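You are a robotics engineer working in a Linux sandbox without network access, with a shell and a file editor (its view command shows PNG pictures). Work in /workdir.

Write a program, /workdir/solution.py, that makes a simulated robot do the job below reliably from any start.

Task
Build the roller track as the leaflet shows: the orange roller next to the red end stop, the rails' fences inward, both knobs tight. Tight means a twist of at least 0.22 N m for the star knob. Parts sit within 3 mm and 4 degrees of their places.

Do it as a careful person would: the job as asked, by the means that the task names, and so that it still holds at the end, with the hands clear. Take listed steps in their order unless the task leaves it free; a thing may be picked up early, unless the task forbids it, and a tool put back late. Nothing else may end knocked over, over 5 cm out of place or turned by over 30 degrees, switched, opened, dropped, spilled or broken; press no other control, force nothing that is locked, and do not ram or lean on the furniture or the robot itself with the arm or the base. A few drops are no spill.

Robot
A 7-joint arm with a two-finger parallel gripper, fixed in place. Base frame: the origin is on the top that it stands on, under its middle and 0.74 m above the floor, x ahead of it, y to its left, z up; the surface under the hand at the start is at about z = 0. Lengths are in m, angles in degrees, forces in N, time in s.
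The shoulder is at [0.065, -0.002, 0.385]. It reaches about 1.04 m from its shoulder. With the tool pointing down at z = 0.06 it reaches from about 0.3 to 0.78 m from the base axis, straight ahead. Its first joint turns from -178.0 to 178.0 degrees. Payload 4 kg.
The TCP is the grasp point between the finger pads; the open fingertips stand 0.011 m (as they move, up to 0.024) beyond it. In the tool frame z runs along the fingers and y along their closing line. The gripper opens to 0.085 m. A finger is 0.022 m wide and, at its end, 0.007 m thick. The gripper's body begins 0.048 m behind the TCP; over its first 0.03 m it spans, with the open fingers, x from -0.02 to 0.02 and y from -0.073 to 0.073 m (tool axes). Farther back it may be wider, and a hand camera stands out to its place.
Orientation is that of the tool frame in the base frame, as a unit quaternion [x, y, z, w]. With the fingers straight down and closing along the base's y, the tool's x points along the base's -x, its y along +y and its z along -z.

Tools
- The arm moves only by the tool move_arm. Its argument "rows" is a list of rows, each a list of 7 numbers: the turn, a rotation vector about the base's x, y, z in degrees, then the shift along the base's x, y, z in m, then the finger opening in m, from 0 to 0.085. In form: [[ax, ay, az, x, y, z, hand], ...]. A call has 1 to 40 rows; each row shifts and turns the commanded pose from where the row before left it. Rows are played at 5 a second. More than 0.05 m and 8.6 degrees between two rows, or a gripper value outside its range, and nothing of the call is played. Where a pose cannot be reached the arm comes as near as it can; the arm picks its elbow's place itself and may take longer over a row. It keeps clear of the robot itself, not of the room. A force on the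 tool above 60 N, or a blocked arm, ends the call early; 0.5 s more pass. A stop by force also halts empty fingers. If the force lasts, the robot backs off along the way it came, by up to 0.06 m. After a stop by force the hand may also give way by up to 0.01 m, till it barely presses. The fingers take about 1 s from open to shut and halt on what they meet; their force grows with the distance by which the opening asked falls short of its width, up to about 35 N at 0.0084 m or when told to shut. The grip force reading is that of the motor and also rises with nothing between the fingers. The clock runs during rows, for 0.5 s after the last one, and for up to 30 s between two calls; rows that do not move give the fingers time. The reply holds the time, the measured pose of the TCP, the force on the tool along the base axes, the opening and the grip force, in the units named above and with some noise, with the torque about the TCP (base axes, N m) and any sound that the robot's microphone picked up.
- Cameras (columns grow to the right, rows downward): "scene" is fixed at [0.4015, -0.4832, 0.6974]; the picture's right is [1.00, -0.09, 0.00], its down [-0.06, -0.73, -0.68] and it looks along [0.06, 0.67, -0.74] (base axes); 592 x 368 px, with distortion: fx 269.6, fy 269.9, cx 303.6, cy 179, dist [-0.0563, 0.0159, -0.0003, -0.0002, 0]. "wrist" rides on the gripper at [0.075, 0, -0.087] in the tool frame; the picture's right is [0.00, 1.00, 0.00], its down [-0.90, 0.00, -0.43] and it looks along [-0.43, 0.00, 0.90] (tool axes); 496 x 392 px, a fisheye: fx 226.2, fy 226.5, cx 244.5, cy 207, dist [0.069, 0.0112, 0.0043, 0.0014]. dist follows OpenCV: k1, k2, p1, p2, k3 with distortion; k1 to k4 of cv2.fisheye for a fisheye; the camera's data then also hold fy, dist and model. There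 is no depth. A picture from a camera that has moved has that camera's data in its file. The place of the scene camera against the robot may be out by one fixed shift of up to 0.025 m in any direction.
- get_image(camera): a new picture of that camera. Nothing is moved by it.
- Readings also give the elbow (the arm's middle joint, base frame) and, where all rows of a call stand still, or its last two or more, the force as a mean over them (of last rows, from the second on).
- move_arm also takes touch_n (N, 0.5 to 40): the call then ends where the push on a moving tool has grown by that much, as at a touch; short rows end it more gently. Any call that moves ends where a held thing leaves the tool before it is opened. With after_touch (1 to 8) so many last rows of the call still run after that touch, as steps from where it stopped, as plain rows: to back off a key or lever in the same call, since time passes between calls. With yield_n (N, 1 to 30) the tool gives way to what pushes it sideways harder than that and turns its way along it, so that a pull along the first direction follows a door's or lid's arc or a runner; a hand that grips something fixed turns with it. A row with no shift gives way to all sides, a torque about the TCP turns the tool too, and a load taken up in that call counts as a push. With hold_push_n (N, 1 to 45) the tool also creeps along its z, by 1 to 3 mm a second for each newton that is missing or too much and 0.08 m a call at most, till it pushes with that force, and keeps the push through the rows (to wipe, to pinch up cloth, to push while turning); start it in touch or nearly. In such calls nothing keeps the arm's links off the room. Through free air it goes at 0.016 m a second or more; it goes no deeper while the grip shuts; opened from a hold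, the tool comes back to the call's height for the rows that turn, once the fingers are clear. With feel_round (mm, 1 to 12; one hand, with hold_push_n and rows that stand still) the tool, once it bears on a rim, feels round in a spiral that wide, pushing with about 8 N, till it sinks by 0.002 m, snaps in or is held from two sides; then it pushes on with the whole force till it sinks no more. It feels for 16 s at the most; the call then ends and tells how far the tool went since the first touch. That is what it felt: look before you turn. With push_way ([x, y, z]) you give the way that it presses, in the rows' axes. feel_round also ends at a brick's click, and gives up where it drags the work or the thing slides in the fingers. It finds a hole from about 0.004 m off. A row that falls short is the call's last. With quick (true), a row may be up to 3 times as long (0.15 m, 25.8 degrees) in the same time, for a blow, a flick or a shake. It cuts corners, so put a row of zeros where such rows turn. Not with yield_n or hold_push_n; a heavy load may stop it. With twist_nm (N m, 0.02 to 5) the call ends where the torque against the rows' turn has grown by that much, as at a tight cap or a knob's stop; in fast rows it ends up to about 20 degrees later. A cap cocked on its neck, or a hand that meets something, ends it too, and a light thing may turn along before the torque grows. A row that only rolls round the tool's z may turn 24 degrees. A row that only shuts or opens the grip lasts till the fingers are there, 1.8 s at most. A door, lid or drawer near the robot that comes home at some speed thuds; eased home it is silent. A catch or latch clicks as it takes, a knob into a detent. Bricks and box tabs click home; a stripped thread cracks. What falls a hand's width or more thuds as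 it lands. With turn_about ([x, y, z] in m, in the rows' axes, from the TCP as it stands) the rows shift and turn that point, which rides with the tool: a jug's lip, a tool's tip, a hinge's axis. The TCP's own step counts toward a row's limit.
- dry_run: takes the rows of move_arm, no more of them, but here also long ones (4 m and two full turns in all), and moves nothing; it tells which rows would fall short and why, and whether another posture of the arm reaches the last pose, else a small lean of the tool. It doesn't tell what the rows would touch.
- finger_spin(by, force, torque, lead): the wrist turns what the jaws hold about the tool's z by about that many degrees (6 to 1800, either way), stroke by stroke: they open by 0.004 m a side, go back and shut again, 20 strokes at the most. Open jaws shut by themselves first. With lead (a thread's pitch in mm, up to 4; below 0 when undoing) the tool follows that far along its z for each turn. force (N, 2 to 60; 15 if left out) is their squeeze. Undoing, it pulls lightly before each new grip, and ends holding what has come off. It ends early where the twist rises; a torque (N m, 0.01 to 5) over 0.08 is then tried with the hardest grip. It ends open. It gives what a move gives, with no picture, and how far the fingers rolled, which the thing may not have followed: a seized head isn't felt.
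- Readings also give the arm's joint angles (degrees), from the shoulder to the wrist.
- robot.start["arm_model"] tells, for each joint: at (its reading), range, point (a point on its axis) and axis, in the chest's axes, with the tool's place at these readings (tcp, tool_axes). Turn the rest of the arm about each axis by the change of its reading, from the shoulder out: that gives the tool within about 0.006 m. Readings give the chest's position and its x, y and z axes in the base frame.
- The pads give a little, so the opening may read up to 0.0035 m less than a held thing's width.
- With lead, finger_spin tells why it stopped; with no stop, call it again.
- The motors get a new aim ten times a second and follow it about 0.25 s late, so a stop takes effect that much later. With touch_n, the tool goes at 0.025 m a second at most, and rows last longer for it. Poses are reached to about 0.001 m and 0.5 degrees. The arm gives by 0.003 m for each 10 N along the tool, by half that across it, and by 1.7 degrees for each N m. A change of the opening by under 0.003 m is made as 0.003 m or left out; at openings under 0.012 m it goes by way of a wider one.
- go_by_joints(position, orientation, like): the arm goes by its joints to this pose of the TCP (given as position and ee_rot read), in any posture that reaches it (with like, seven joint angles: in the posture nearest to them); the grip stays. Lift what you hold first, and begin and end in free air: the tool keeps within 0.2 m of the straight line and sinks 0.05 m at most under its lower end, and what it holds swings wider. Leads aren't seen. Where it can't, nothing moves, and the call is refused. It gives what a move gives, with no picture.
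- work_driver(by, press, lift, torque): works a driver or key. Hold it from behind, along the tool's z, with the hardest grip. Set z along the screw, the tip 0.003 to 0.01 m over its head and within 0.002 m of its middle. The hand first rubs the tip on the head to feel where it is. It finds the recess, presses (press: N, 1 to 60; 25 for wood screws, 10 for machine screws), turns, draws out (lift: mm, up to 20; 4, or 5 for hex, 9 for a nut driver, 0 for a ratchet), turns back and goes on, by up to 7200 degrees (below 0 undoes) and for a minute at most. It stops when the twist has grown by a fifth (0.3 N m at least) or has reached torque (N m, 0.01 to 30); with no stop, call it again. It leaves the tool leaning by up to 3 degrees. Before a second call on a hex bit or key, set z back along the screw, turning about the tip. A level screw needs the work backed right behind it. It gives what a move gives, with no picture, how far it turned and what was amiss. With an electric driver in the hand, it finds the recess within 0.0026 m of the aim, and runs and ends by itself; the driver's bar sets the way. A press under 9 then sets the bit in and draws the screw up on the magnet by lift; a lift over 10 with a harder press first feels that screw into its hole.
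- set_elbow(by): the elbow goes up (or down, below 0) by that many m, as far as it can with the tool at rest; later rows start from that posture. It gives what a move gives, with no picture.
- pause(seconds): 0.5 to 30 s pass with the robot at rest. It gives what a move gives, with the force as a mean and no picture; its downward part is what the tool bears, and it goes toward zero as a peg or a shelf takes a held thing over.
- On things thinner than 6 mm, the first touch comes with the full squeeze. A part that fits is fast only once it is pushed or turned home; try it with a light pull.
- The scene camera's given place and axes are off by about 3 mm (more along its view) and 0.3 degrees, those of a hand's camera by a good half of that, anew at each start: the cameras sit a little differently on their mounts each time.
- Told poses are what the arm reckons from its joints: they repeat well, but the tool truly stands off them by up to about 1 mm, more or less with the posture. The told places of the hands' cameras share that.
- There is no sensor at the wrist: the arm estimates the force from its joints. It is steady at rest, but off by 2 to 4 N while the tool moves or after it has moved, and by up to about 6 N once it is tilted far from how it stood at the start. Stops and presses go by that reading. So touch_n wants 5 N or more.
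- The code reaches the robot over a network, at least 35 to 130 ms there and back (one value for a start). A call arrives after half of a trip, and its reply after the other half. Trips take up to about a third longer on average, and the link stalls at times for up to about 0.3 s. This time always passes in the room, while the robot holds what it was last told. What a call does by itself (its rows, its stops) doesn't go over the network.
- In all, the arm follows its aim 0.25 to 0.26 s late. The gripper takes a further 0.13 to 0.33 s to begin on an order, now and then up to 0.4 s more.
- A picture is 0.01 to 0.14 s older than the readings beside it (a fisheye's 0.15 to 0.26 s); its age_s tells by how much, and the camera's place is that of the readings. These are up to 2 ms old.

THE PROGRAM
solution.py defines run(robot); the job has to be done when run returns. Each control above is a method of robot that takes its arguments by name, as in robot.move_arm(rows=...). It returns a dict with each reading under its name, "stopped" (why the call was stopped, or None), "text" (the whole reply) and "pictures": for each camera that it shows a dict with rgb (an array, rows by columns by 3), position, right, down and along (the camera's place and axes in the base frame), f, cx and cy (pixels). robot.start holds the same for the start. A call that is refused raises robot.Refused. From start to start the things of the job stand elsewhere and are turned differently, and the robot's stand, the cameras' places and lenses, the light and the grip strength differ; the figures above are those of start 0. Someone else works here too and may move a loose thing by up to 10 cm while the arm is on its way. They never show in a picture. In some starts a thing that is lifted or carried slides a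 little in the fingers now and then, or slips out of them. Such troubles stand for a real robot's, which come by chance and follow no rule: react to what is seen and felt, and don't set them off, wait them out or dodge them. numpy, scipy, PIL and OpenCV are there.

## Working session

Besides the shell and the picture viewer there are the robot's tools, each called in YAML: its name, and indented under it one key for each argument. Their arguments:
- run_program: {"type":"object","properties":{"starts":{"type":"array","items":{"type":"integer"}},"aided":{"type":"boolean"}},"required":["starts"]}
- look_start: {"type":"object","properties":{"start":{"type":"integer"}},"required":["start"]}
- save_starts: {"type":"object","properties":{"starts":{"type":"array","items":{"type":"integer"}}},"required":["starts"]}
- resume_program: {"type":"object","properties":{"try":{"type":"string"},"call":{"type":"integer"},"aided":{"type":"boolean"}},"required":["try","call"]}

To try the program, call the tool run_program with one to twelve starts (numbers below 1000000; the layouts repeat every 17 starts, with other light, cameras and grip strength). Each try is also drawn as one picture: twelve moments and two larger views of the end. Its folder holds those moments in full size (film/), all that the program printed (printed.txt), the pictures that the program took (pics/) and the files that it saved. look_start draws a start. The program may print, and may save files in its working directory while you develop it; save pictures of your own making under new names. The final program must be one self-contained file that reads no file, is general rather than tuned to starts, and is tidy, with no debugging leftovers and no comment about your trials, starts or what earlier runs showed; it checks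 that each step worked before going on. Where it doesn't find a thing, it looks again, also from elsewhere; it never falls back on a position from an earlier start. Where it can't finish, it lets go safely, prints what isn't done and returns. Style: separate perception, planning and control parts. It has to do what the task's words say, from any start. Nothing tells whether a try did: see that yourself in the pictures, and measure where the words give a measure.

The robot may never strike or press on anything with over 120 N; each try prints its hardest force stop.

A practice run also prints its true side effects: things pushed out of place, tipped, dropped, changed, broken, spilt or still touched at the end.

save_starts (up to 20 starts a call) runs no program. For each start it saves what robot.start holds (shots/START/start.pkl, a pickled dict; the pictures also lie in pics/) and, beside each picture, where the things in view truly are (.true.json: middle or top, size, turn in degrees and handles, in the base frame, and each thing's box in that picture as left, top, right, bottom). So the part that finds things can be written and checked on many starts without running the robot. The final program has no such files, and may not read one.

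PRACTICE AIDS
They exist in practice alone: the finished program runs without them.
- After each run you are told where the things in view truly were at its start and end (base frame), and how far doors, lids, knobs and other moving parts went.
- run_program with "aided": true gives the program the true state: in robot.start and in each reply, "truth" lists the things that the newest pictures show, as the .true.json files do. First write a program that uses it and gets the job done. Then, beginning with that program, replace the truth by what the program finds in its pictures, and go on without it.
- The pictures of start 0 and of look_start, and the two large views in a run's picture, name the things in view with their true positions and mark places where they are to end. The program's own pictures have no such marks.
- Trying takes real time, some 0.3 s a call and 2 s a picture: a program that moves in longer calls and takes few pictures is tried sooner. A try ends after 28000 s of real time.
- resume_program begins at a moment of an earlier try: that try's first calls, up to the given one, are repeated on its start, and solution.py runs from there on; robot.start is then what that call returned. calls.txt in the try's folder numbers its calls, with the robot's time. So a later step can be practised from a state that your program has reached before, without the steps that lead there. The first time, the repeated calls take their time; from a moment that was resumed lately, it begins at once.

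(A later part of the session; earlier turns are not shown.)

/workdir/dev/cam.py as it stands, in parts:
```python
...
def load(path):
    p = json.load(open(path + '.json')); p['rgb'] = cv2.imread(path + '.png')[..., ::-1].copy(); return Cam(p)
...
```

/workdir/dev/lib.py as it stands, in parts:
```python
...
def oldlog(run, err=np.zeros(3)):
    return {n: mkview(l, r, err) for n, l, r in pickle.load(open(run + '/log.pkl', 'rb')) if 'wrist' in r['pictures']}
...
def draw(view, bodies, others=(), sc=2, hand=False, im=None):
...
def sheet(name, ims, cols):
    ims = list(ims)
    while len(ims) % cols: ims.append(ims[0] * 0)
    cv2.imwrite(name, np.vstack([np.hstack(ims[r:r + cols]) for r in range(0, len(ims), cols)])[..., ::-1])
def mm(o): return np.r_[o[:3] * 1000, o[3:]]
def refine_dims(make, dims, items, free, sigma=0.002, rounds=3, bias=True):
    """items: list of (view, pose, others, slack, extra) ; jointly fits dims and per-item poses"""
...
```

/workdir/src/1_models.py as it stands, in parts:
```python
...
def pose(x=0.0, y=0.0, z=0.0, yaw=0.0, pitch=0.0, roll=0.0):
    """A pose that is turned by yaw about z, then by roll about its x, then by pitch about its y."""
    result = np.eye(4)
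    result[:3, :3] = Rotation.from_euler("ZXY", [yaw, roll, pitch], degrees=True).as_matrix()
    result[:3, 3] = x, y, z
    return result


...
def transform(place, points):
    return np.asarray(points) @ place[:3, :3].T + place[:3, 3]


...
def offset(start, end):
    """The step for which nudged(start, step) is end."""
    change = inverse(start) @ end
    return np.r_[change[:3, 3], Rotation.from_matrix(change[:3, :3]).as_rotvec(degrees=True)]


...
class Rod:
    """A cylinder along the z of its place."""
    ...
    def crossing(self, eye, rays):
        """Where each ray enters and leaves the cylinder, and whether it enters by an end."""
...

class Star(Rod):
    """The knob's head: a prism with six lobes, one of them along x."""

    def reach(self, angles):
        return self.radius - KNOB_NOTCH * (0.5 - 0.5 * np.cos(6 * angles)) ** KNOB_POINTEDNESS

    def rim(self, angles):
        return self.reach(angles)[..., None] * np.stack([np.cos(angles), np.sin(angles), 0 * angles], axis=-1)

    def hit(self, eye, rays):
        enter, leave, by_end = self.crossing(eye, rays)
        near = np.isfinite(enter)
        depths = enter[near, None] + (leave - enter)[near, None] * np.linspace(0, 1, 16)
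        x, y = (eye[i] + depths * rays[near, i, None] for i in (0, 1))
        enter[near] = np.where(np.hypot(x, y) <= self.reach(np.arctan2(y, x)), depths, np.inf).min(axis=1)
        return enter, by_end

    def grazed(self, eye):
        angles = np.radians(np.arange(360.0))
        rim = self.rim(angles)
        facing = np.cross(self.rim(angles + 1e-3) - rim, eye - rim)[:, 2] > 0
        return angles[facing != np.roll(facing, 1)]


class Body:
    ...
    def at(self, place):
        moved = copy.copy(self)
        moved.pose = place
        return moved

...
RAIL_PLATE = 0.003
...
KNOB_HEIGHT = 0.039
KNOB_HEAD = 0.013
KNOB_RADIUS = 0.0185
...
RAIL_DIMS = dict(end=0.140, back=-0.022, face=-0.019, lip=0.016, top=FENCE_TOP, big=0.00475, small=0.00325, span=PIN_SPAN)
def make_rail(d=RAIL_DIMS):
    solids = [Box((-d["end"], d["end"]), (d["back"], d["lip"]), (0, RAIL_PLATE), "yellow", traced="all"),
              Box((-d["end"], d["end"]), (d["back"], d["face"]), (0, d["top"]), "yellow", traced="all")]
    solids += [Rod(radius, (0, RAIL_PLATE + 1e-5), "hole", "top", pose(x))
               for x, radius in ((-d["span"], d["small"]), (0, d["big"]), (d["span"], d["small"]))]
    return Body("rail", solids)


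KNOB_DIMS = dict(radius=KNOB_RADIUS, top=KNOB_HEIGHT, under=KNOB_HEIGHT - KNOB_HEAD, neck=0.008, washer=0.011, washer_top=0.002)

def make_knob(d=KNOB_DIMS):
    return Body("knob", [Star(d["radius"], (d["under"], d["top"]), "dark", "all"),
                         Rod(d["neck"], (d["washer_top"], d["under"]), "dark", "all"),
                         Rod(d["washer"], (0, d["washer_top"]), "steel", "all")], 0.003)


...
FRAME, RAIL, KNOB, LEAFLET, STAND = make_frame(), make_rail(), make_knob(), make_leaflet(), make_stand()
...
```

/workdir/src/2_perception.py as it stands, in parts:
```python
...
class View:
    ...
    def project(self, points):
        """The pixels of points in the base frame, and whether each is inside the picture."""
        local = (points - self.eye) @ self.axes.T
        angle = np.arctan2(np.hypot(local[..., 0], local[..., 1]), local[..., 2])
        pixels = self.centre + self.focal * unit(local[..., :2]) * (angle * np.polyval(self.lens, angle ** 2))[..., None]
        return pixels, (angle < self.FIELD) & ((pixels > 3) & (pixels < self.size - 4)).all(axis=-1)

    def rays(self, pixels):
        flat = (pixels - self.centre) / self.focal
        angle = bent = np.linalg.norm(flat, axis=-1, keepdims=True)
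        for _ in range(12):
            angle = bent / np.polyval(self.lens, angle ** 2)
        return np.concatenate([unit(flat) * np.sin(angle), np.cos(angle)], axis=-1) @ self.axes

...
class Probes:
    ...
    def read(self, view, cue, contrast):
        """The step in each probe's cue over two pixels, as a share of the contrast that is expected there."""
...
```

View /workdir/m1.png

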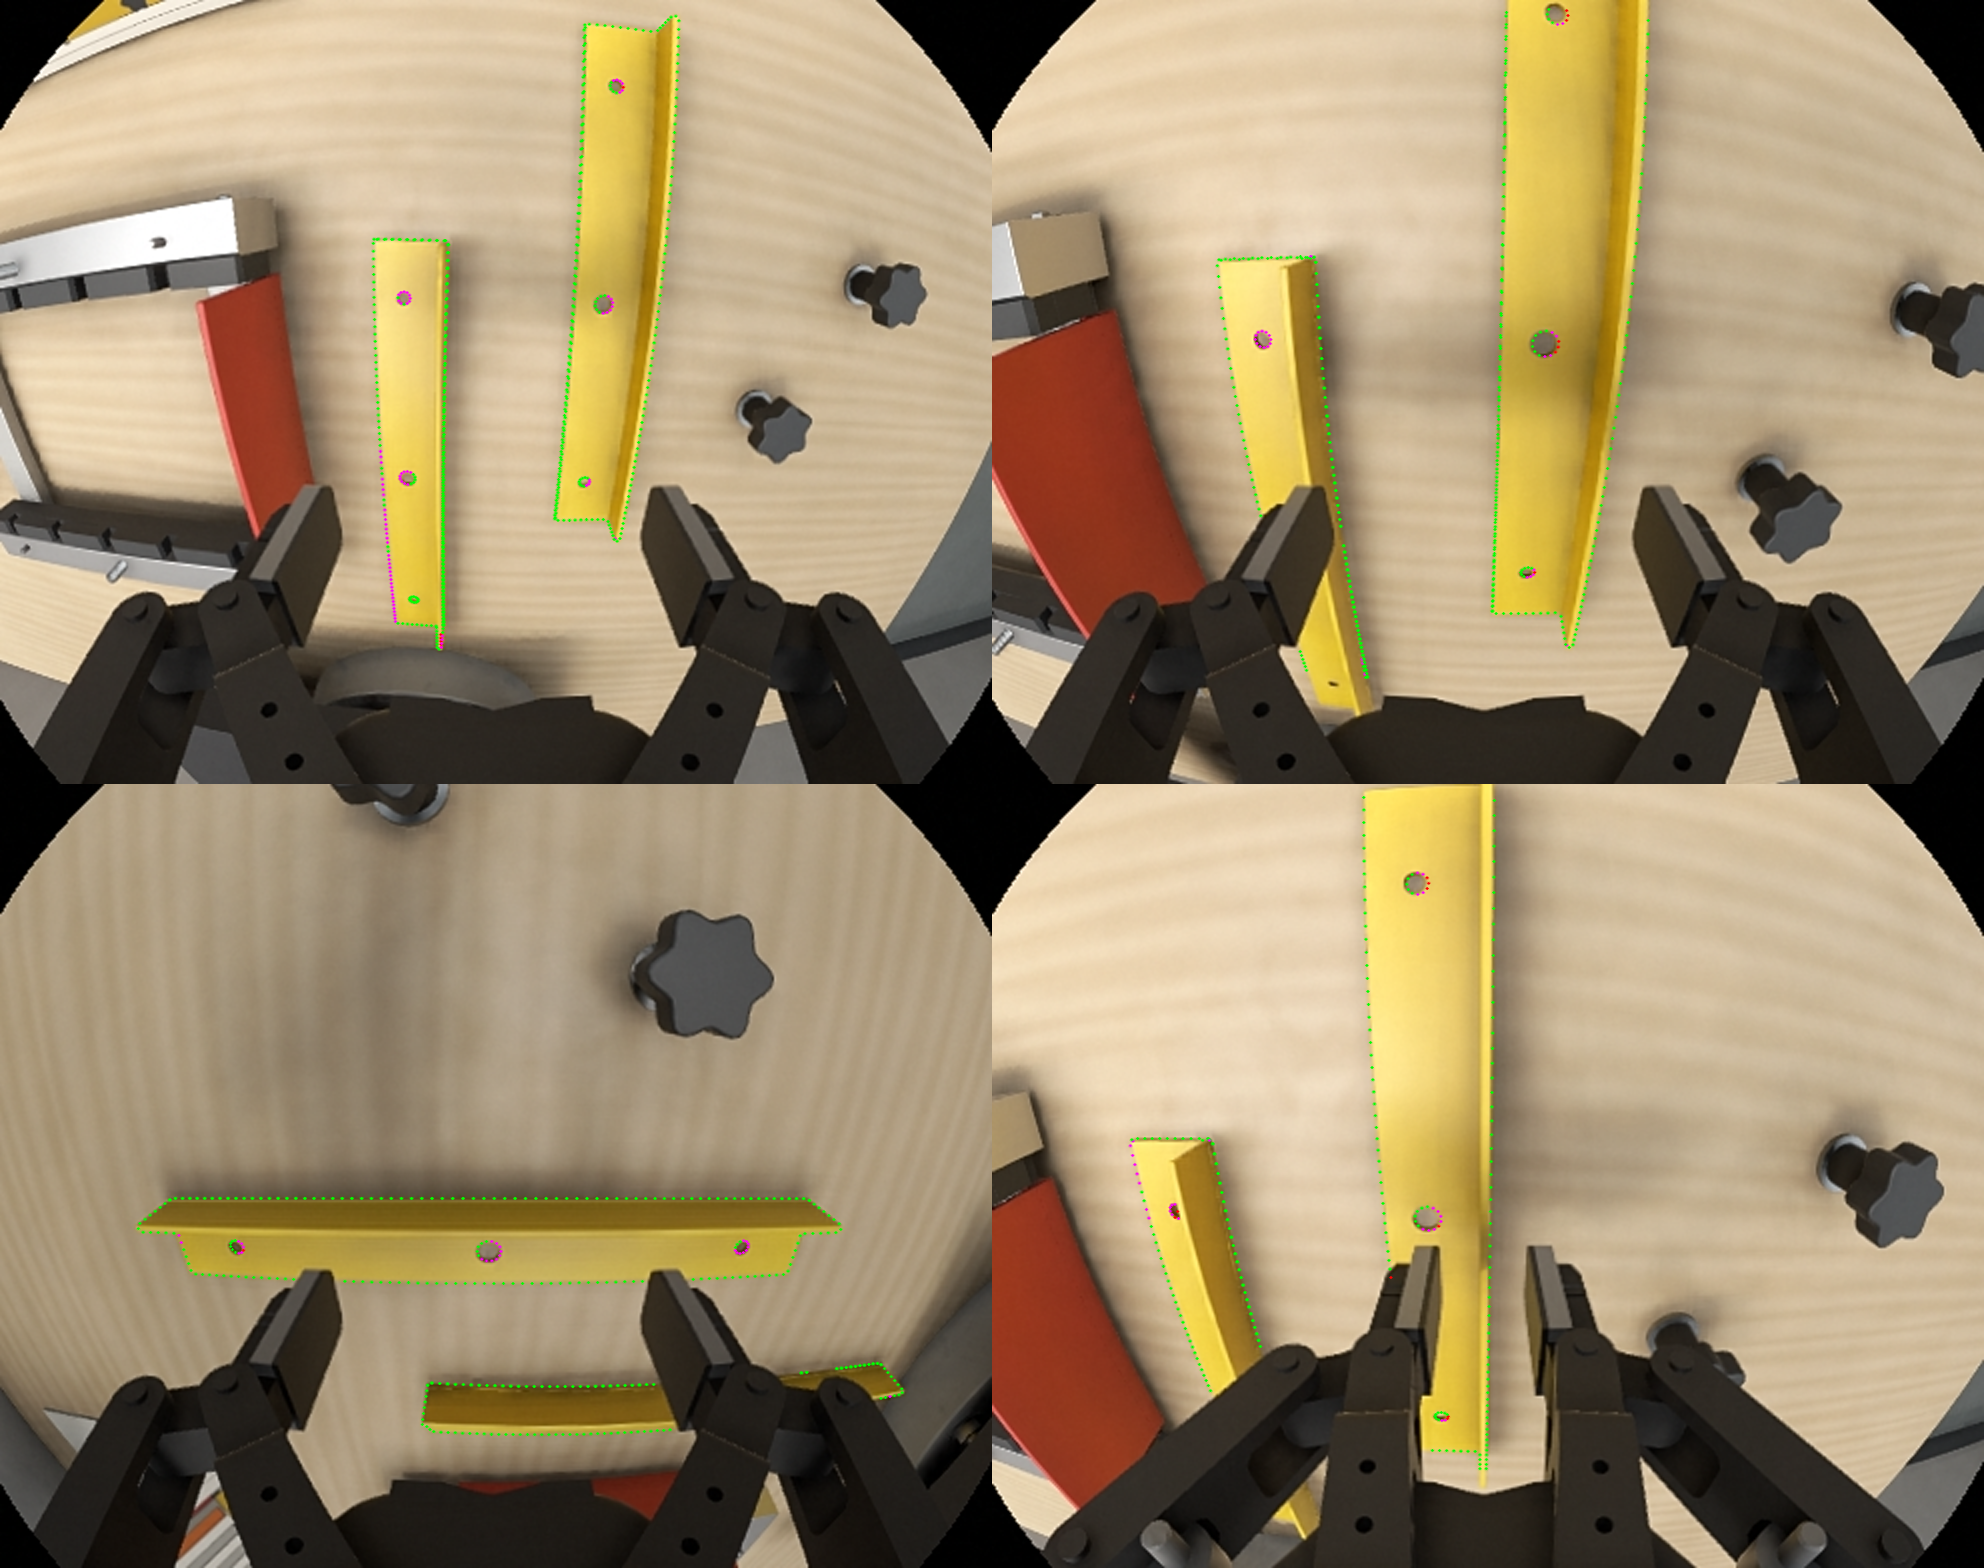

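View /workdir/m2.png

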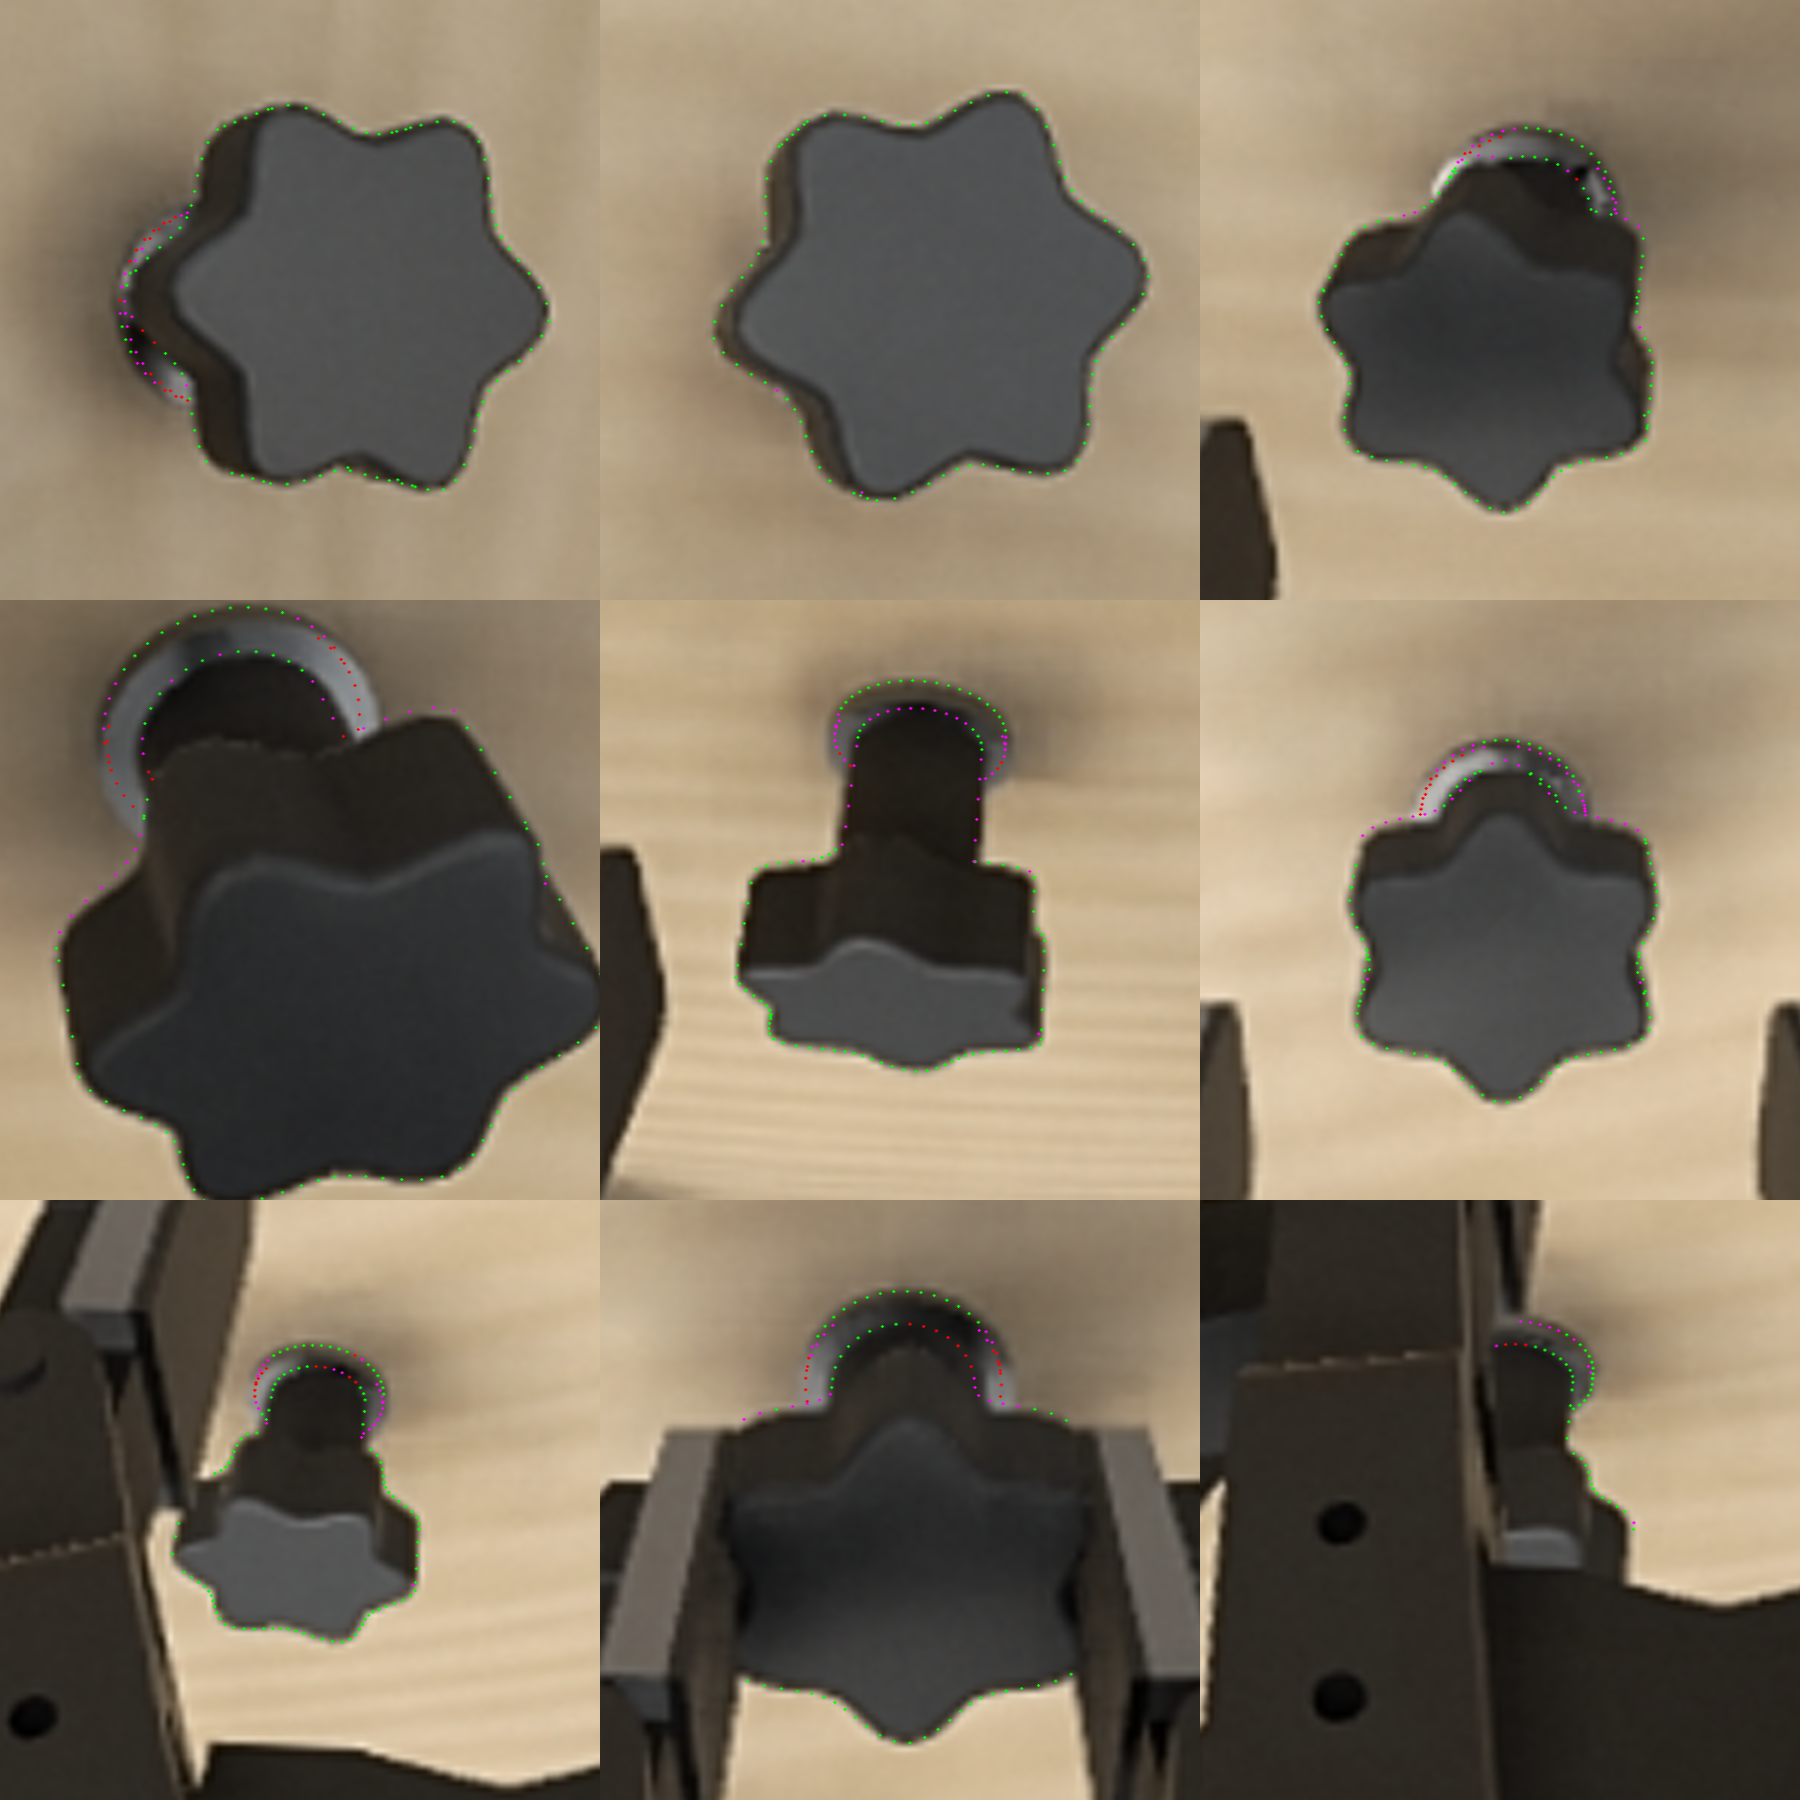

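```bash
cd /workdir; python - <<'E'
s=open('src/1_models.py').read()
s=s.replace('''class Star(Rod):''','''class Hole(Rod):
    """A hole through a plate: it shows where a sight line passes both of its ends."""

    def hit(self, eye, rays):
        enter, leave, by_end = self.crossing(eye, rays)
        return np.where(by_end & (np.abs(eye[2] + leave * rays[:, 2]) > self.half - 1e-6), enter, np.inf), by_end

    def edges(self, eye, spacing):
        points, directions = super().edges(eye, spacing)
        to_near_end = (np.sign(eye[2]) * self.half - points[:, 2]) / (eye[2] - points[:, 2])
        return points + (eye - points) * to_near_end[:, None], directions


class Star(Rod):''')
s=s.replace('Rod(radius, (0, RAIL_PLATE + 1e-5), "hole", "top", pose(x))','Hole(radius, (-1e-5, RAIL_PLATE + 1e-5), "hole", "all", pose(x))')
s=s.replace('KNOB_DIMS = dict(radius=KNOB_RADIUS, top=KNOB_HEIGHT, under=KNOB_HEIGHT - KNOB_HEAD, neck=0.008, washer=0.011, washer_top=0.002)','KNOB_DIMS = dict(radius=KNOB_RADIUS, top=KNOB_HEIGHT, under=KNOB_HEIGHT - KNOB_HEAD, neck=0.0085, washer=0.012, washer_top=0.002)')
s=s.replace('Rod(d["washer"], (0, d["washer_top"]), "steel", "all")','Rod(d["washer"], (0, d["washer_top"]), "steel")')
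open('src/1_models.py','w').write(s)
E
cat > dev/t10.py <<'E'
exec(open('dev/lib.py').read())
e=np.array([1.31,-.39,1.25])/1000
V=oldlog('runs/003_start0',e); W=oldlog('runs/004_start0',e); X=oldlog('runs/005_start0',e)
rails=[RAIL.at(pose(.2835,-.014,0,-3)@pose(y=.003)),RAIL.at(pose(.3915,-.123,0,0)@pose(y=.003))]
ims=[];items=[]
S=[.003,.003,.0003,.05,.05,1]
for n,v in [('o',V['o']),('p',V['p']),('q',V['q']),('rpre',W['rpre']),('r',V['r']),('rgrip',W['rgrip'])]:
    out=[]
    for k,b in enumerate(rails):
        r=fit(b,[v],[o for o in rails if o is not b],S,reach=5); print(n,k,mm(offset(b.pose,r.body.pose)),round(r.support,2),r.seen); out.append(r.body)
        if r.support>.5: items.append((v,r.body.pose,[o for o in rails if o is not b],S,()))
    ims.append(draw(v,out))
d,cur=refine_dims(make_rail,RAIL_DIMS,items,list(RAIL_DIMS),rounds=6)
ims=[]
for it,c in zip(items,cur):
    v=it[0]; b=make_rail(d).at(c); im=draw(v,[b],sc=10)
    for x in (0,.11):
        p,ok=v.project(transform(c,[x,0,0]))
        if ok:
            p=(p*10).astype(int)+400; ims.append(np.pad(im,((400,400),(400,400),(0,0)))[p[1]-150:p[1]+150,p[0]-150:p[0]+150])
sheet('m1.png',ims,6)
knobs=[KNOB.at(pose(.4155,-.284,0,42)),KNOB.at(pose(.3325,-.224,0,-117))]
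ims=[];items=[]
S=[.003,.003,.0003,.1,.1,5]
for n,v in [('q',V['q']),('r',V['r']),('s',V['s']),('kpre',W['kpre']),('kgrip',W['kgrip']),('o',V['o']),('p',V['p']),('rpre',W['rpre'])]:
    out=[]
    for k,b in enumerate(knobs):
        r=fit(b,[v],[],S,reach=5); print(n,k,mm(offset(b.pose,r.body.pose)),round(r.support,2),r.seen); out.append(r.body)
        if r.support>.4: items.append((v,r.body.pose,[],S,()))
d,cur=refine_dims(make_knob,KNOB_DIMS,items,['radius','top','under','neck'],rounds=5)
for c in cur: print(c[:3,3]*1000)
E
python dev/t10.py
```

```text
o 0 [ 0.56  0.41 -0.17 -0.   -0.    0.03] 0.8 385
o 1 [ 0.18 -0.6  -0.23 -0.01 -0.   -0.26] 0.92 310
p 0 [ 0.48 -0.26 -0.16 -0.01  0.    0.27] 0.89 201
p 1 [-0.17 -0.93 -0.32 -0.01 -0.   -0.19] 0.92 252
q 0 [-0.05  0.58  0.05 -0.01  0.01  0.33] 0.99 144
q 1 [-0.08 -0.29  0.03 -0.01  0.   -0.13] 0.91 280
rpre 0 [-0.11 -0.42 -0.15 -0.01  0.    0.49] 0.82 106
rpre 1 [-0.04 -0.69 -0.04 -0.    0.01 -0.25] 0.86 160
r 0 [-0.3  -0.61 -0.1   0.   -0.    0.33] 0.88 139
r 1 [-0.05 -0.44 -0.27 -0.01 -0.   -0.16] 0.74 180
rgrip 0 [-0.26 -0.39 -0.19 -0.01  0.01  0.45] 0.76 101
rgrip 1 [ 0.    0.   -0.2  -0.01  0.    0.19] 0.8 104
end=140.14(0.17) back=-22.47(0.09) face=-19.88(0.22) lip=14.99(0.08) top=24.89(0.22) big=4.39(0.09) small=2.89(0.07) span=110.14(0.17)
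q 0 [-0.55 -0.39  0.02  0.    0.   -0.08] 0.88 25
q 1 [ 0.75  0.28  0.05 -0.    0.   -0.26] 0.91 95
r 0 [-0.85 -0.1  -0.02 -0.01  0.    0.08] 0.98 87
r 1 [ 1.05  0.3  -0.14 -0.   -0.   -0.79] 0.95 94
s 0 [-1.26 -0.42  0.    0.01  0.   -0.22] 0.82 97
s 1 [ 1.15 -0.07 -0.04  0.01  0.   -0.71] 0.85 102
kpre 0 [-0.76 -0.45 -0.02  0.01  0.    0.08] 0.94 105
kpre 1 [ 0.86  0.13 -0.15  0.   -0.   -0.61] 0.9 93
kgrip 0 [-0.33 -0.22 -0.14 -0.   -0.   -0.08] 0.82 55
kgrip 1 [ 1.07 -0.55  0.   -0.    0.    0.3 ] 0.83 30
o 0 [-0.79 -0.73 -0.05 -0.    0.   -0.38] 0.98 100
o 1 [ 0.57  0.31 -0.03  0.   -0.   -0.63] 0.95 101
p 0 [-1.24 -1.14  0.02 -0.   -0.   -0.56] 0.87 63
p 1 [ 1.08  0.35 -0.04  0.   -0.   -0.69] 0.89 94
rpre 0 [-1.26 -0.74 -0.1  -0.   -0.    0.02] 0.94 101
rpre 1 [ 1.64 -0.2  -0.   -0.   -0.    0.57] 1.0 44
radius=18.73(0.05) top=37.94(0.17) under=25.71(0.19) neck=8.81(0.09)
[ 415.4  -285.      0.03]
[ 331.98 -224.86    0.05]
[ 415.01 -284.96   -0.13]
[ 331.72 -224.87   -0.26]
[ 414.59 -285.27    0.51]
[ 330.72 -224.79    0.21]
[ 414.75 -284.67   -0.05]
[ 331.17 -224.29   -0.23]
[ 414.82 -284.15   -0.16]
[ 331.29 -224.32    0.  ]
[ 415.32 -285.97   -0.09]
[ 332.08 -225.33   -0.05]
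[ 415.25 -286.48    0.05]
[ 331.69 -225.89    0.01]
[ 414.75 -286.27   -0.03]
[ 331.08 -225.61   -0.01]
```

View /workdir/m1.png

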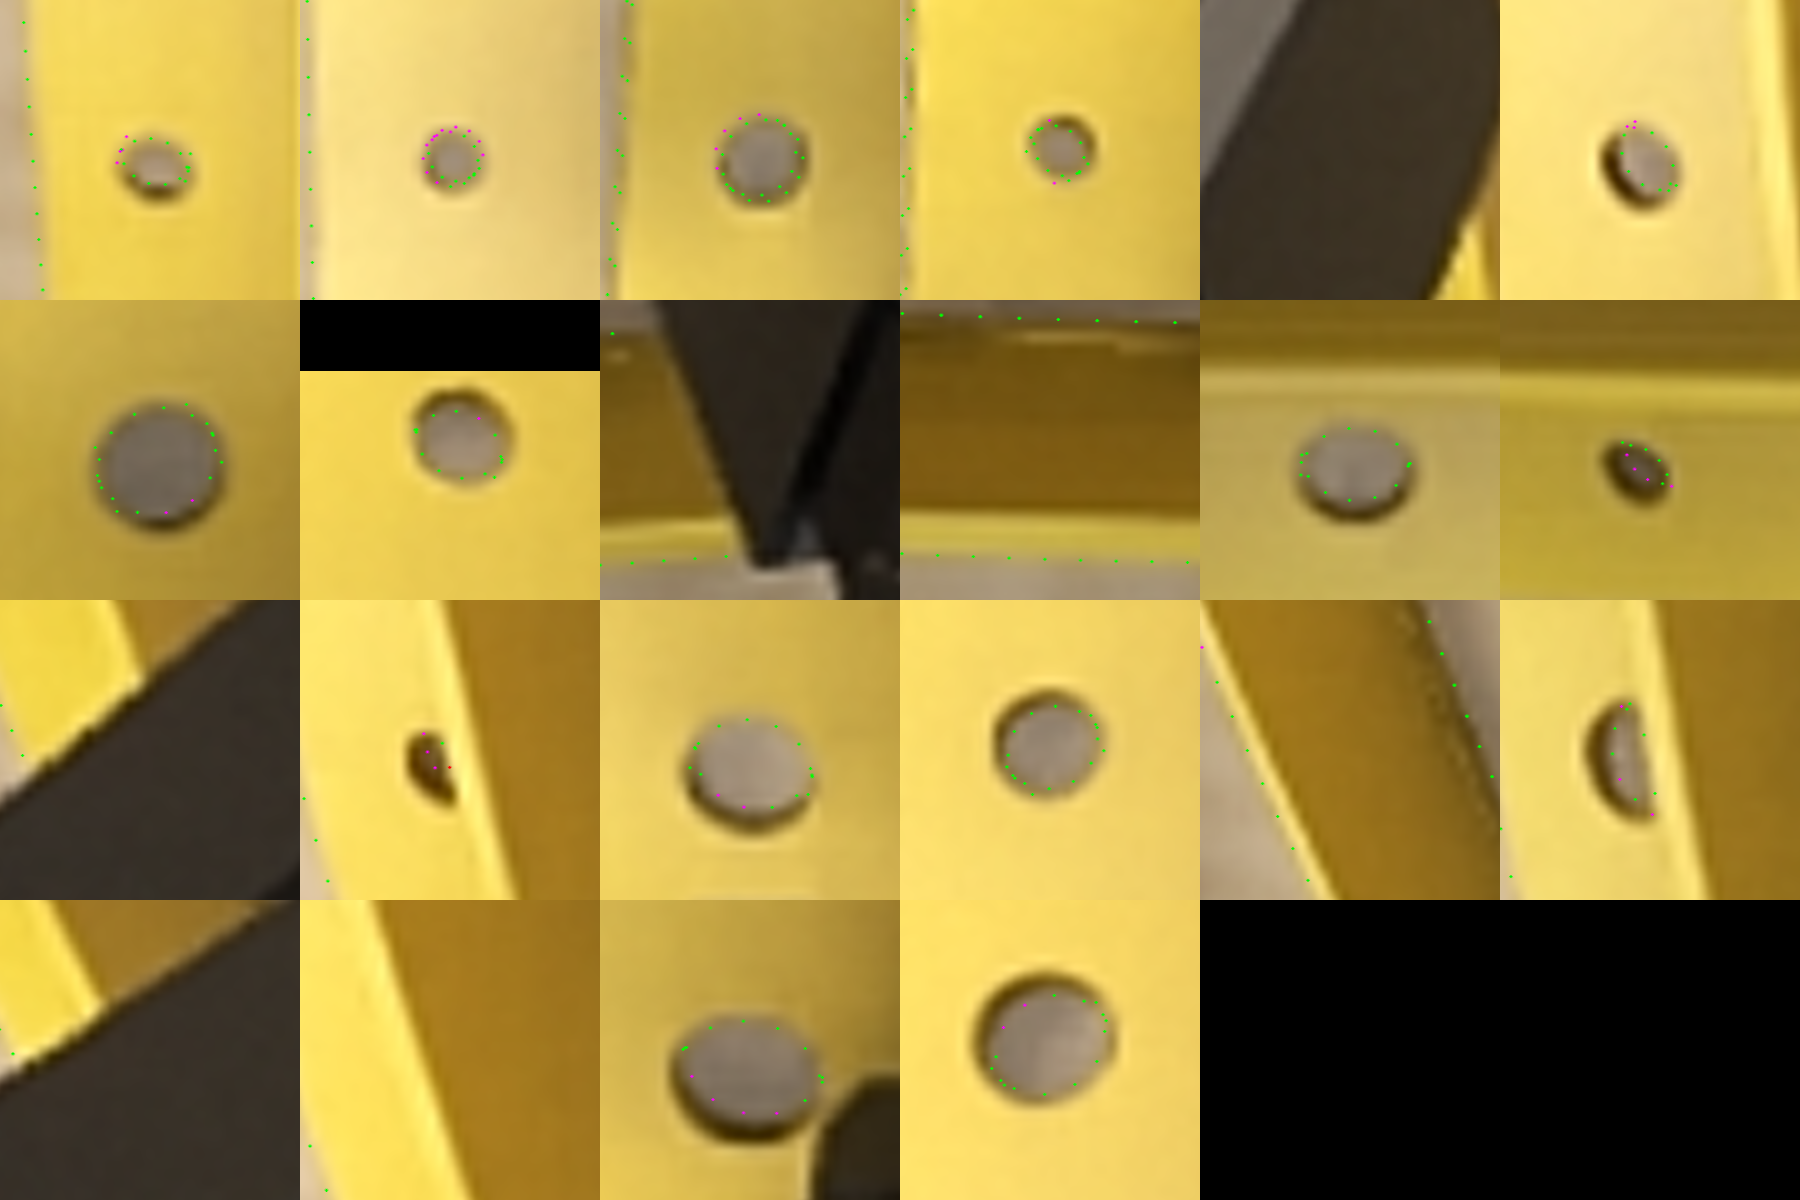

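```bash
cd /workdir; python - <<'E'
import pickle, numpy as np
np.set_printoptions(precision=4,suppress=True,linewidth=200)
R=[]
for i in range(57):
    d=pickle.load(open(f'shots/{i}/start.pkl','rb')); m=d['arm_model']; P=np.array(m['point'])
    R.append(np.r_[d['chest position'],P[0],np.linalg.norm(np.array(m['tcp'])-P[5]),np.linalg.norm(P[3]-P[1]),np.linalg.norm(P[5]-P[3]),np.hypot(P[1][0]-.06,P[1][1])])
print(np.mean(R,0)); print(np.std(R,0))
E
cat runs/004_start0/printed.txt | cut -c1-260 | head -70
```

```text
[-0.      0.      0.3848  0.06    0.     -0.1283  0.3095  0.4208  0.3144  0.0054]
[0.0001 0.0001 0.0001 0.     0.     0.     0.     0.     0.     0.    ]
arrive dp [0.5 1.7 0.7] dr [-0.46  0.23  0.11] t 6.1 F [0.8, 2.3, -1.1]
zero dp [0.1 1.4 0.2] dr [-0.34  0.11  0.11] t 6.8 F [0.6, 1.5, -1.2]
zero dp [0.1 1.4 0.3] dr [-0.34  0.11  0.11] t 7.6 F [0.6, 1.8, -1.1]
zero dp [0.1 1.4 0.2] dr [-0.34  0.11  0.11] t 8.4 F [0.6, 1.8, -1.2]
fix dp [-0.5 -0.4  0.1] dr [0.23 0.11 0.23] t 9.2 F [-0.2, 0.4, -1.6]
fix dp [0.  0.  0.2] dr [-0.23 -0.23 -0.34] t 9.9 F [-1.9, -0.7, -1.1]
fix dp [0.7 0.2 0.6] dr [-0.11 -0.34  0.23] t 10.7 F [-0.9, -0.1, -0.3]
fix dp [-0.1  0.5 -0.8] dr [-0.    0.23  0.23] t 11.5 F [-0.5, -0.7, 0.5]
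pause dp [-0.1  0.4 -0.7] dr [-0.    0.23  0.23] t 12.6 F [-0.6, -0.6, 0.5]
x+.3 dp [-0.1  0.4 -0.7] dr [-0.    0.23  0.23] t 13.3 F [-0.5, -0.6, 0.5]
x+.3 dp [-0.1  0.4 -0.7] dr [-0.    0.23  0.23] t 14.1 F [-0.5, -0.8, 0.4]
x+.3 dp [ 1.   0.3 -0.7] dr [-0.11  0.23  0.23] t 14.9 F [-0.9, -0.6, 0.2]
x+.3 dp [ 1.   0.3 -0.6] dr [-0.11  0.23  0.23] t 15.7 F [-0.8, -0.6, 0.1]
x+.3 dp [ 1.   0.4 -0.6] dr [-0.    0.23  0.23] t 16.4 F [-1.0, -0.6, 0.2]
rz+.15 dp [ 1.   0.3 -0.6] dr [-0.11  0.23  0.23] t 17.2 F [-1.0, -0.7, 0.3]
rz+.15 dp [ 1.   0.3 -0.6] dr [-0.11  0.23  0.23] t 18.0 F [-0.9, -0.7, 0.3]
rz+.15 dp [ 1.   0.3 -0.6] dr [-0.11  0.23  0.23] t 18.8 F [-0.9, -0.6, 0.2]
rz+.15 dp [ 1.   0.3 -0.6] dr [-0.11  0.23  0.23] t 19.6 F [-0.9, -0.8, 0.2]
rz+.15 dp [ 1.   0.4 -0.7] dr [-0.11  0.23  0.69] t 20.5 F [-0.2, -0.9, -0.1]
low dp [0.3 0.  0.1] dr [ 0.34  0.34 -0.11] t 21.5 F [-0.5, 1.2, 0.1]
low dp [ 0.6 -0.5  0.2] dr [-0.34 -0.23 -0.11] t 22.2 F [-0.3, -0.6, -0.5]
pre t 23.6 p [0.3302, 0.4127, 0.05] q [1.0, -0.001, 0.002, 0.003] F [-0.4, -0.5, -0.6] T [0.04, -0.09, 0.05] g 0.0484 0.0 J [74.5, 56.6, 28.3, 97.6, -40.9, 36.7, -23.2] stop None
low dp [-0.9 -0.6 -0.1] dr [ 0.11 -0.23 -0.11] t 25.1 F [-0.1, 0.1, -0.9]
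 t 25.1 p [0.3291, 0.4124, 0.0299] q [1.0, -0.001, 0.002, -0.001] F [-0.1, 0.1, -0.9] T [-0.05, -0.03, 0.07] g 0.0484 0.0 J [73.2, 58.5, 26.2, 97.8, -42.4, 33.8, -21.7] stop None
shut t 26.6 p [0.3296, 0.4134, 0.0302] q [1.0, 0.003, -0.001, -0.003] F [-1.2, 2.4, -0.8] T [-0.02, -0.19, 0.01] g 0.0296 35.1 J [72.8, 58.5, 26.0, 97.5, -42.3, 34.2, -21.3] stop None
grip t 28.0 p [0.3296, 0.4133, 0.0302] q [1.0, 0.003, -0.001, -0.003] F [-1.5, 2.9, -0.6] T [-0.01, -0.18, 0.0] g 0.0296 34.7 J [72.8, 58.5, 26.0, 97.5, -42.3, 34.2, -21.3] stop None
lift t 30.6 p [0.3304, 0.4121, 0.1099] q [1.0, 0.001, 0.002, 0.001] F [-1.3, -0.3, -3.7] T [0.08, -0.11, 0.01] g 0.0296 34.9 J [77.0, 50.3, 32.8, 97.8, -37.1, 43.2, -25.6] stop None
hover dp [-0.4  0.2  0. ] dr [-0.11 -0.46  0.34] t 33.5 F [0.5, 0.2, -2.2]
hover t 34.9 p [0.3295, 0.3202, 0.0853] q [1.0, 0.003, 0.004, 0.001] F [0.4, 0.4, -2.2] T [-0.01, 0.01, -0.06] g 0.0296 34.9 J [68.6, 47.0, 27.1, 113.3, -41.9, 29.5, -11.2] stop None
hover dp [-0.7  0.  -0.7] dr [ 0.11 -0.23  0.34] t 36.5 F [-1.4, -0.1, -4.4]
hover2 t 37.9 p [0.3296, 0.3201, 0.0666] q [1.0, 0.003, 0.002, -0.001] F [-1.3, 0.0, -4.3] T [0.05, -0.17, 0.05] g 0.0296 34.6 J [66.5, 49.1, 24.4, 113.3, -43.7, 26.8, -9.3] stop None
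down t 39.6 p [0.3296, 0.3206, 0.0492] q [1.0, -0.002, -0.003, -0.001] F [-0.2, 0.2, -4.3] T [0.07, -0.01, 0.09] g 0.0296 34.6 J [64.8, 51.3, 22.2, 112.7, -45.1, 25.1, -8.4] stop stopped in row 1: the force on the tool changed by as much as was asked; the comm
time: 39.6
position: [0.3296, 0.3206, 0.0492]
ee_rot: [1.0, -0.002, -0.003, -0.001]
force: [-0.2, 0.2, -4.3]
ft_torque: [0.07, -0.01, 0.09]
grip_width: 0.0296
grip_force: 34.6
joint angles: [64.8, 51.3, 22.2, 112.7, -45.1, 25.1, -8.4]
elbow: [0.2059, 0.2961, 0.646]
joints allow a turn about the tool's z of: [190.0, -290.0]
chest position: [-0.0001, 0.0001, 0.3847]
chest axes: [[1.0, 0.0, 0.0], [0.0, 1.0, 0.0], [0.0, 0.0, 1.0]]
stopped in row 1: the force on the tool changed by as much as was asked; the commanded pose now lies on the row's line, as far along as the tool got
in t 41.0 p [0.3296, 0.3206, 0.0494] q [1.0, -0.002, -0.003, -0.001] F [-0.4, 0.1, -4.2] T [0.03, 0.01, 0.08] g 0.0296 35.0 J [64.8, 51.3, 22.2, 112.7, -45.1, 25.1, -8.4] stop None
open t 42.2 p [0.3306, 0.3207, 0.0495] q [1.0, -0.002, -0.003, -0.001] F [-0.4, 0.2, -2.4] T [-0.01, -0.03, -0.04] g 0.0447 0.3 J [64.8, 51.3, 22.3, 112.6, -45.0, 25.2, -8.4] stop None
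out t 44.6 p [0.3288, 0.3195, 0.1192] q [1.0, 0.003, 0.002, 0.002] F [0.2, 1.1, -1.8] T [-0.25, 0.09, -0.01] g 0.0447 0.0 J [70.8, 42.9, 30.5, 112.9, -37.3, 34.2, -15.0] stop None
rail dp [ 0.1 -0.6 -0.3] dr [ 0.23 -0.34 -0.11] t 50.4 F [-0.1, 1.4, 0.0]
rpre t 51.7 p [0.39, -0.1409, 0.0597] q [1.0, -0.001, 0.003, -0.002] F [-0.1, 1.2, 0.0] T [-0.17, -0.13, 0.02] g 0.0247 0.0 J [-16.2, 45.9, 10.2, 124.3, -37.8, 12.6, 60.4] stop None
rail dp [0.3 0.6 0.2] dr [-0.23 -0.23 -0.  ] t 53.5 F [0.6, 1.0, 1.2]
 t 53.5 p [0.3903, -0.1399, 0.0312] q [1.0, 0.0, 0.002, 0.002] F [0.6, 1.0, 1.2] T [-0.11, 0.1, -0.04] g 0.0247 0.1 J [-18.5, 50.4, 6.2, 123.8, -38.8, 7.4, 61.1] stop None
shut t 54.9 p [0.3903, -0.1402, 0.0312] q [1.0, 0.001, 0.002, 0.002] F [0.3, 0.1, 1.5] T [-0.01, 0.51, 0.03] g 0.0029 30.1 J [-18.7, 50.3, 6.0, 123.8, -38.8, 7.3, 61.2] stop None
rgrip t 56.3 p [0.3903, -0.1403, 0.0312] q [1.0, 0.001, 0.002, 0.002] F [-1.0, -0.8, 0.8] T [0.02, -0.14, -0.11] g 0.0029 29.8 J [-18.7, 50.3, 6.0, 123.8, -38.8, 7.3, 61.2] stop None
rlift t 58.9 p [0.39, -0.1411, 0.1403] q [1.0, -0.001, -0.002, 0.001] F [-1.1, 0.9, -2.4] T [-0.24, -0.23, -0.06] g 0.0029 30.5 J [-4.6, 34.9, 25.5, 123.3, -31.1, 28.2, 54.0] stop None
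rhover dp [0.1 0.2 0. ] dr [ 0.24 -0.24 -0.4 ] t 63.5 F [1.5, 1.4, -2.3]
rhover t 64.9 p [0.4116, 0.2002, 0.1051] q [-0.705, 0.71, 0.0, 0.003] F [1.3, 1.2, -2.3] T [-0.17, 0.11, 0.09] g 0.0029 30.8 J [61.3, 49.8, 47.9, 116.4, -58.7, 41.7, -65.5] stop None
rhover dp [-1.   0.8  0.9] dr [-0.32 -0.16  0.16] t 66.5 F [1.8, 0.2, -3.5]
rhover2 t 67.9 p [0.4106, 0.201, 0.0965] q [0.708, -0.706, 0.003, 0.001] F [1.6, 0.7, -3.2] T [-0.01, 0.19, 0.02] g 0.0029 30.4 J [61.2, 50.9, 47.0, 116.3, -59.4, 40.9, -65.1] stop None
down t 69.0 p [0.4105, 0.2009, 0.0947] q [0.708, -0.706, 0.001, -0.001] F [1.0, -0.6, -3.4] T [0.18, 0.15, 0.11] g 0.0029 29.7 J [60.7, 50.9, 46.4, 116.5, -60.0, 40.4, -64.3] stop stopped in row 1: the force on the tool changed by as much as was asked; the com
rin t 70.3 p [0.4105, 0.201, 0.0949] q [0.708, -0.706, 0.001, -0.001] F [1.0, -0.7, -3.3] T [0.2, 0.14, 0.12] g 0.0029 30.2 J [60.7, 50.9, 46.4, 116.5, -60.0, 40.4, -64.3] stop None
open t 71.6 p [0.4106, 0.201, 0.0949] q [0.708, -0.706, 0.001, -0.001] F [1.0, -0.7, -2.0] T [0.2, 0.14, 0.11] g 0.0247 0.0 J [60.7, 50.9, 46.4, 116.5, -60.0, 40.4, -64.3] stop None
rout t 73.7 p [0.4115, 0.1992, 0.1293] q [0.708, -0.706, 0.001, -0.001] F [-0.4, 0.9, -1.1] T [-0.15, -0.1, -0.05] g 0.0247 0.1 J [62.9, 47.0, 50.5, 115.9, -54.2, 44.0, -68.4] stop None
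kpre t 81.6 p [0.4132, -0.2842, 0.0801] q [0.988, -0.156, 0.001, 0.001] F [-0.6, 0.4, 0.5] T [0.01, -0.08, -0.05] g 0.0499 0.0 J [-22.2, 49.5, 25.5, 106.3, -37.3, 32.6, 54.0] stop None
 t 83.5 p [0.4145, -0.2841, 0.0483] q [0.988, -0.156, 0.001, 0.001] F [0.6, 1.1, 1.4] T [-0.15, 0.03, 0.01] g 0.0499 0.1 J [-24.0, 53.1, 22.4, 105.9, -39.3, 28.7, 55.5] stop None
shut t 85.4 p [0.4143, -0.2842, 0.0484] q [0.988, -0.156, 0.001, 0.001] F [0.6, 1.0, 1.7] T [-0.14, 0.06, 0.01] g 0.0325 34.9 J [-24.0, 53.1, 22.4, 105.9, -39.2, 28.7, 55.6] stop None
kgrip t 86.8 p [0.4143, -0.2842, 0.0484] q [0.988, -0.156, 0.001, 0.001] F [0.5, 1.0, 1.7] T [-0.15, 0.05, 0.02] g 0.0325 34.7 J [-24.0, 53.1, 22.4, 105.9, -39.3, 28.7, 55.6] stop None
klift t 89.4 p [0.4136, -0.2838, 0.16] q [0.988, -0.156, 0.0, -0.002] F [-1.8, 0.7, -1.4] T [-0.11, -0.29, -0.01] g 0.0325 34.5 J [-17.8, 41.0, 32.2, 104.6, -30.8, 43.5, 48.7] stop None
khover dp [-0.4 -0.2 -0.3] dr [ 0.34 -0.23 -0.11] t 94.2 F [-0.9, 1.6, -0.8]
khover t 95.6 p [0.4316, 0.2, 0.1196] q [1.0, -0.001, 0.001, -0.002] F [-0.9, 1.7, -0.8] T [-0.2, -0.13, 0.19] g 0.0325 34.7 J [46.5, 42.3, 27.0, 112.2, -34.2, 33.2, 3.6] stop None
```

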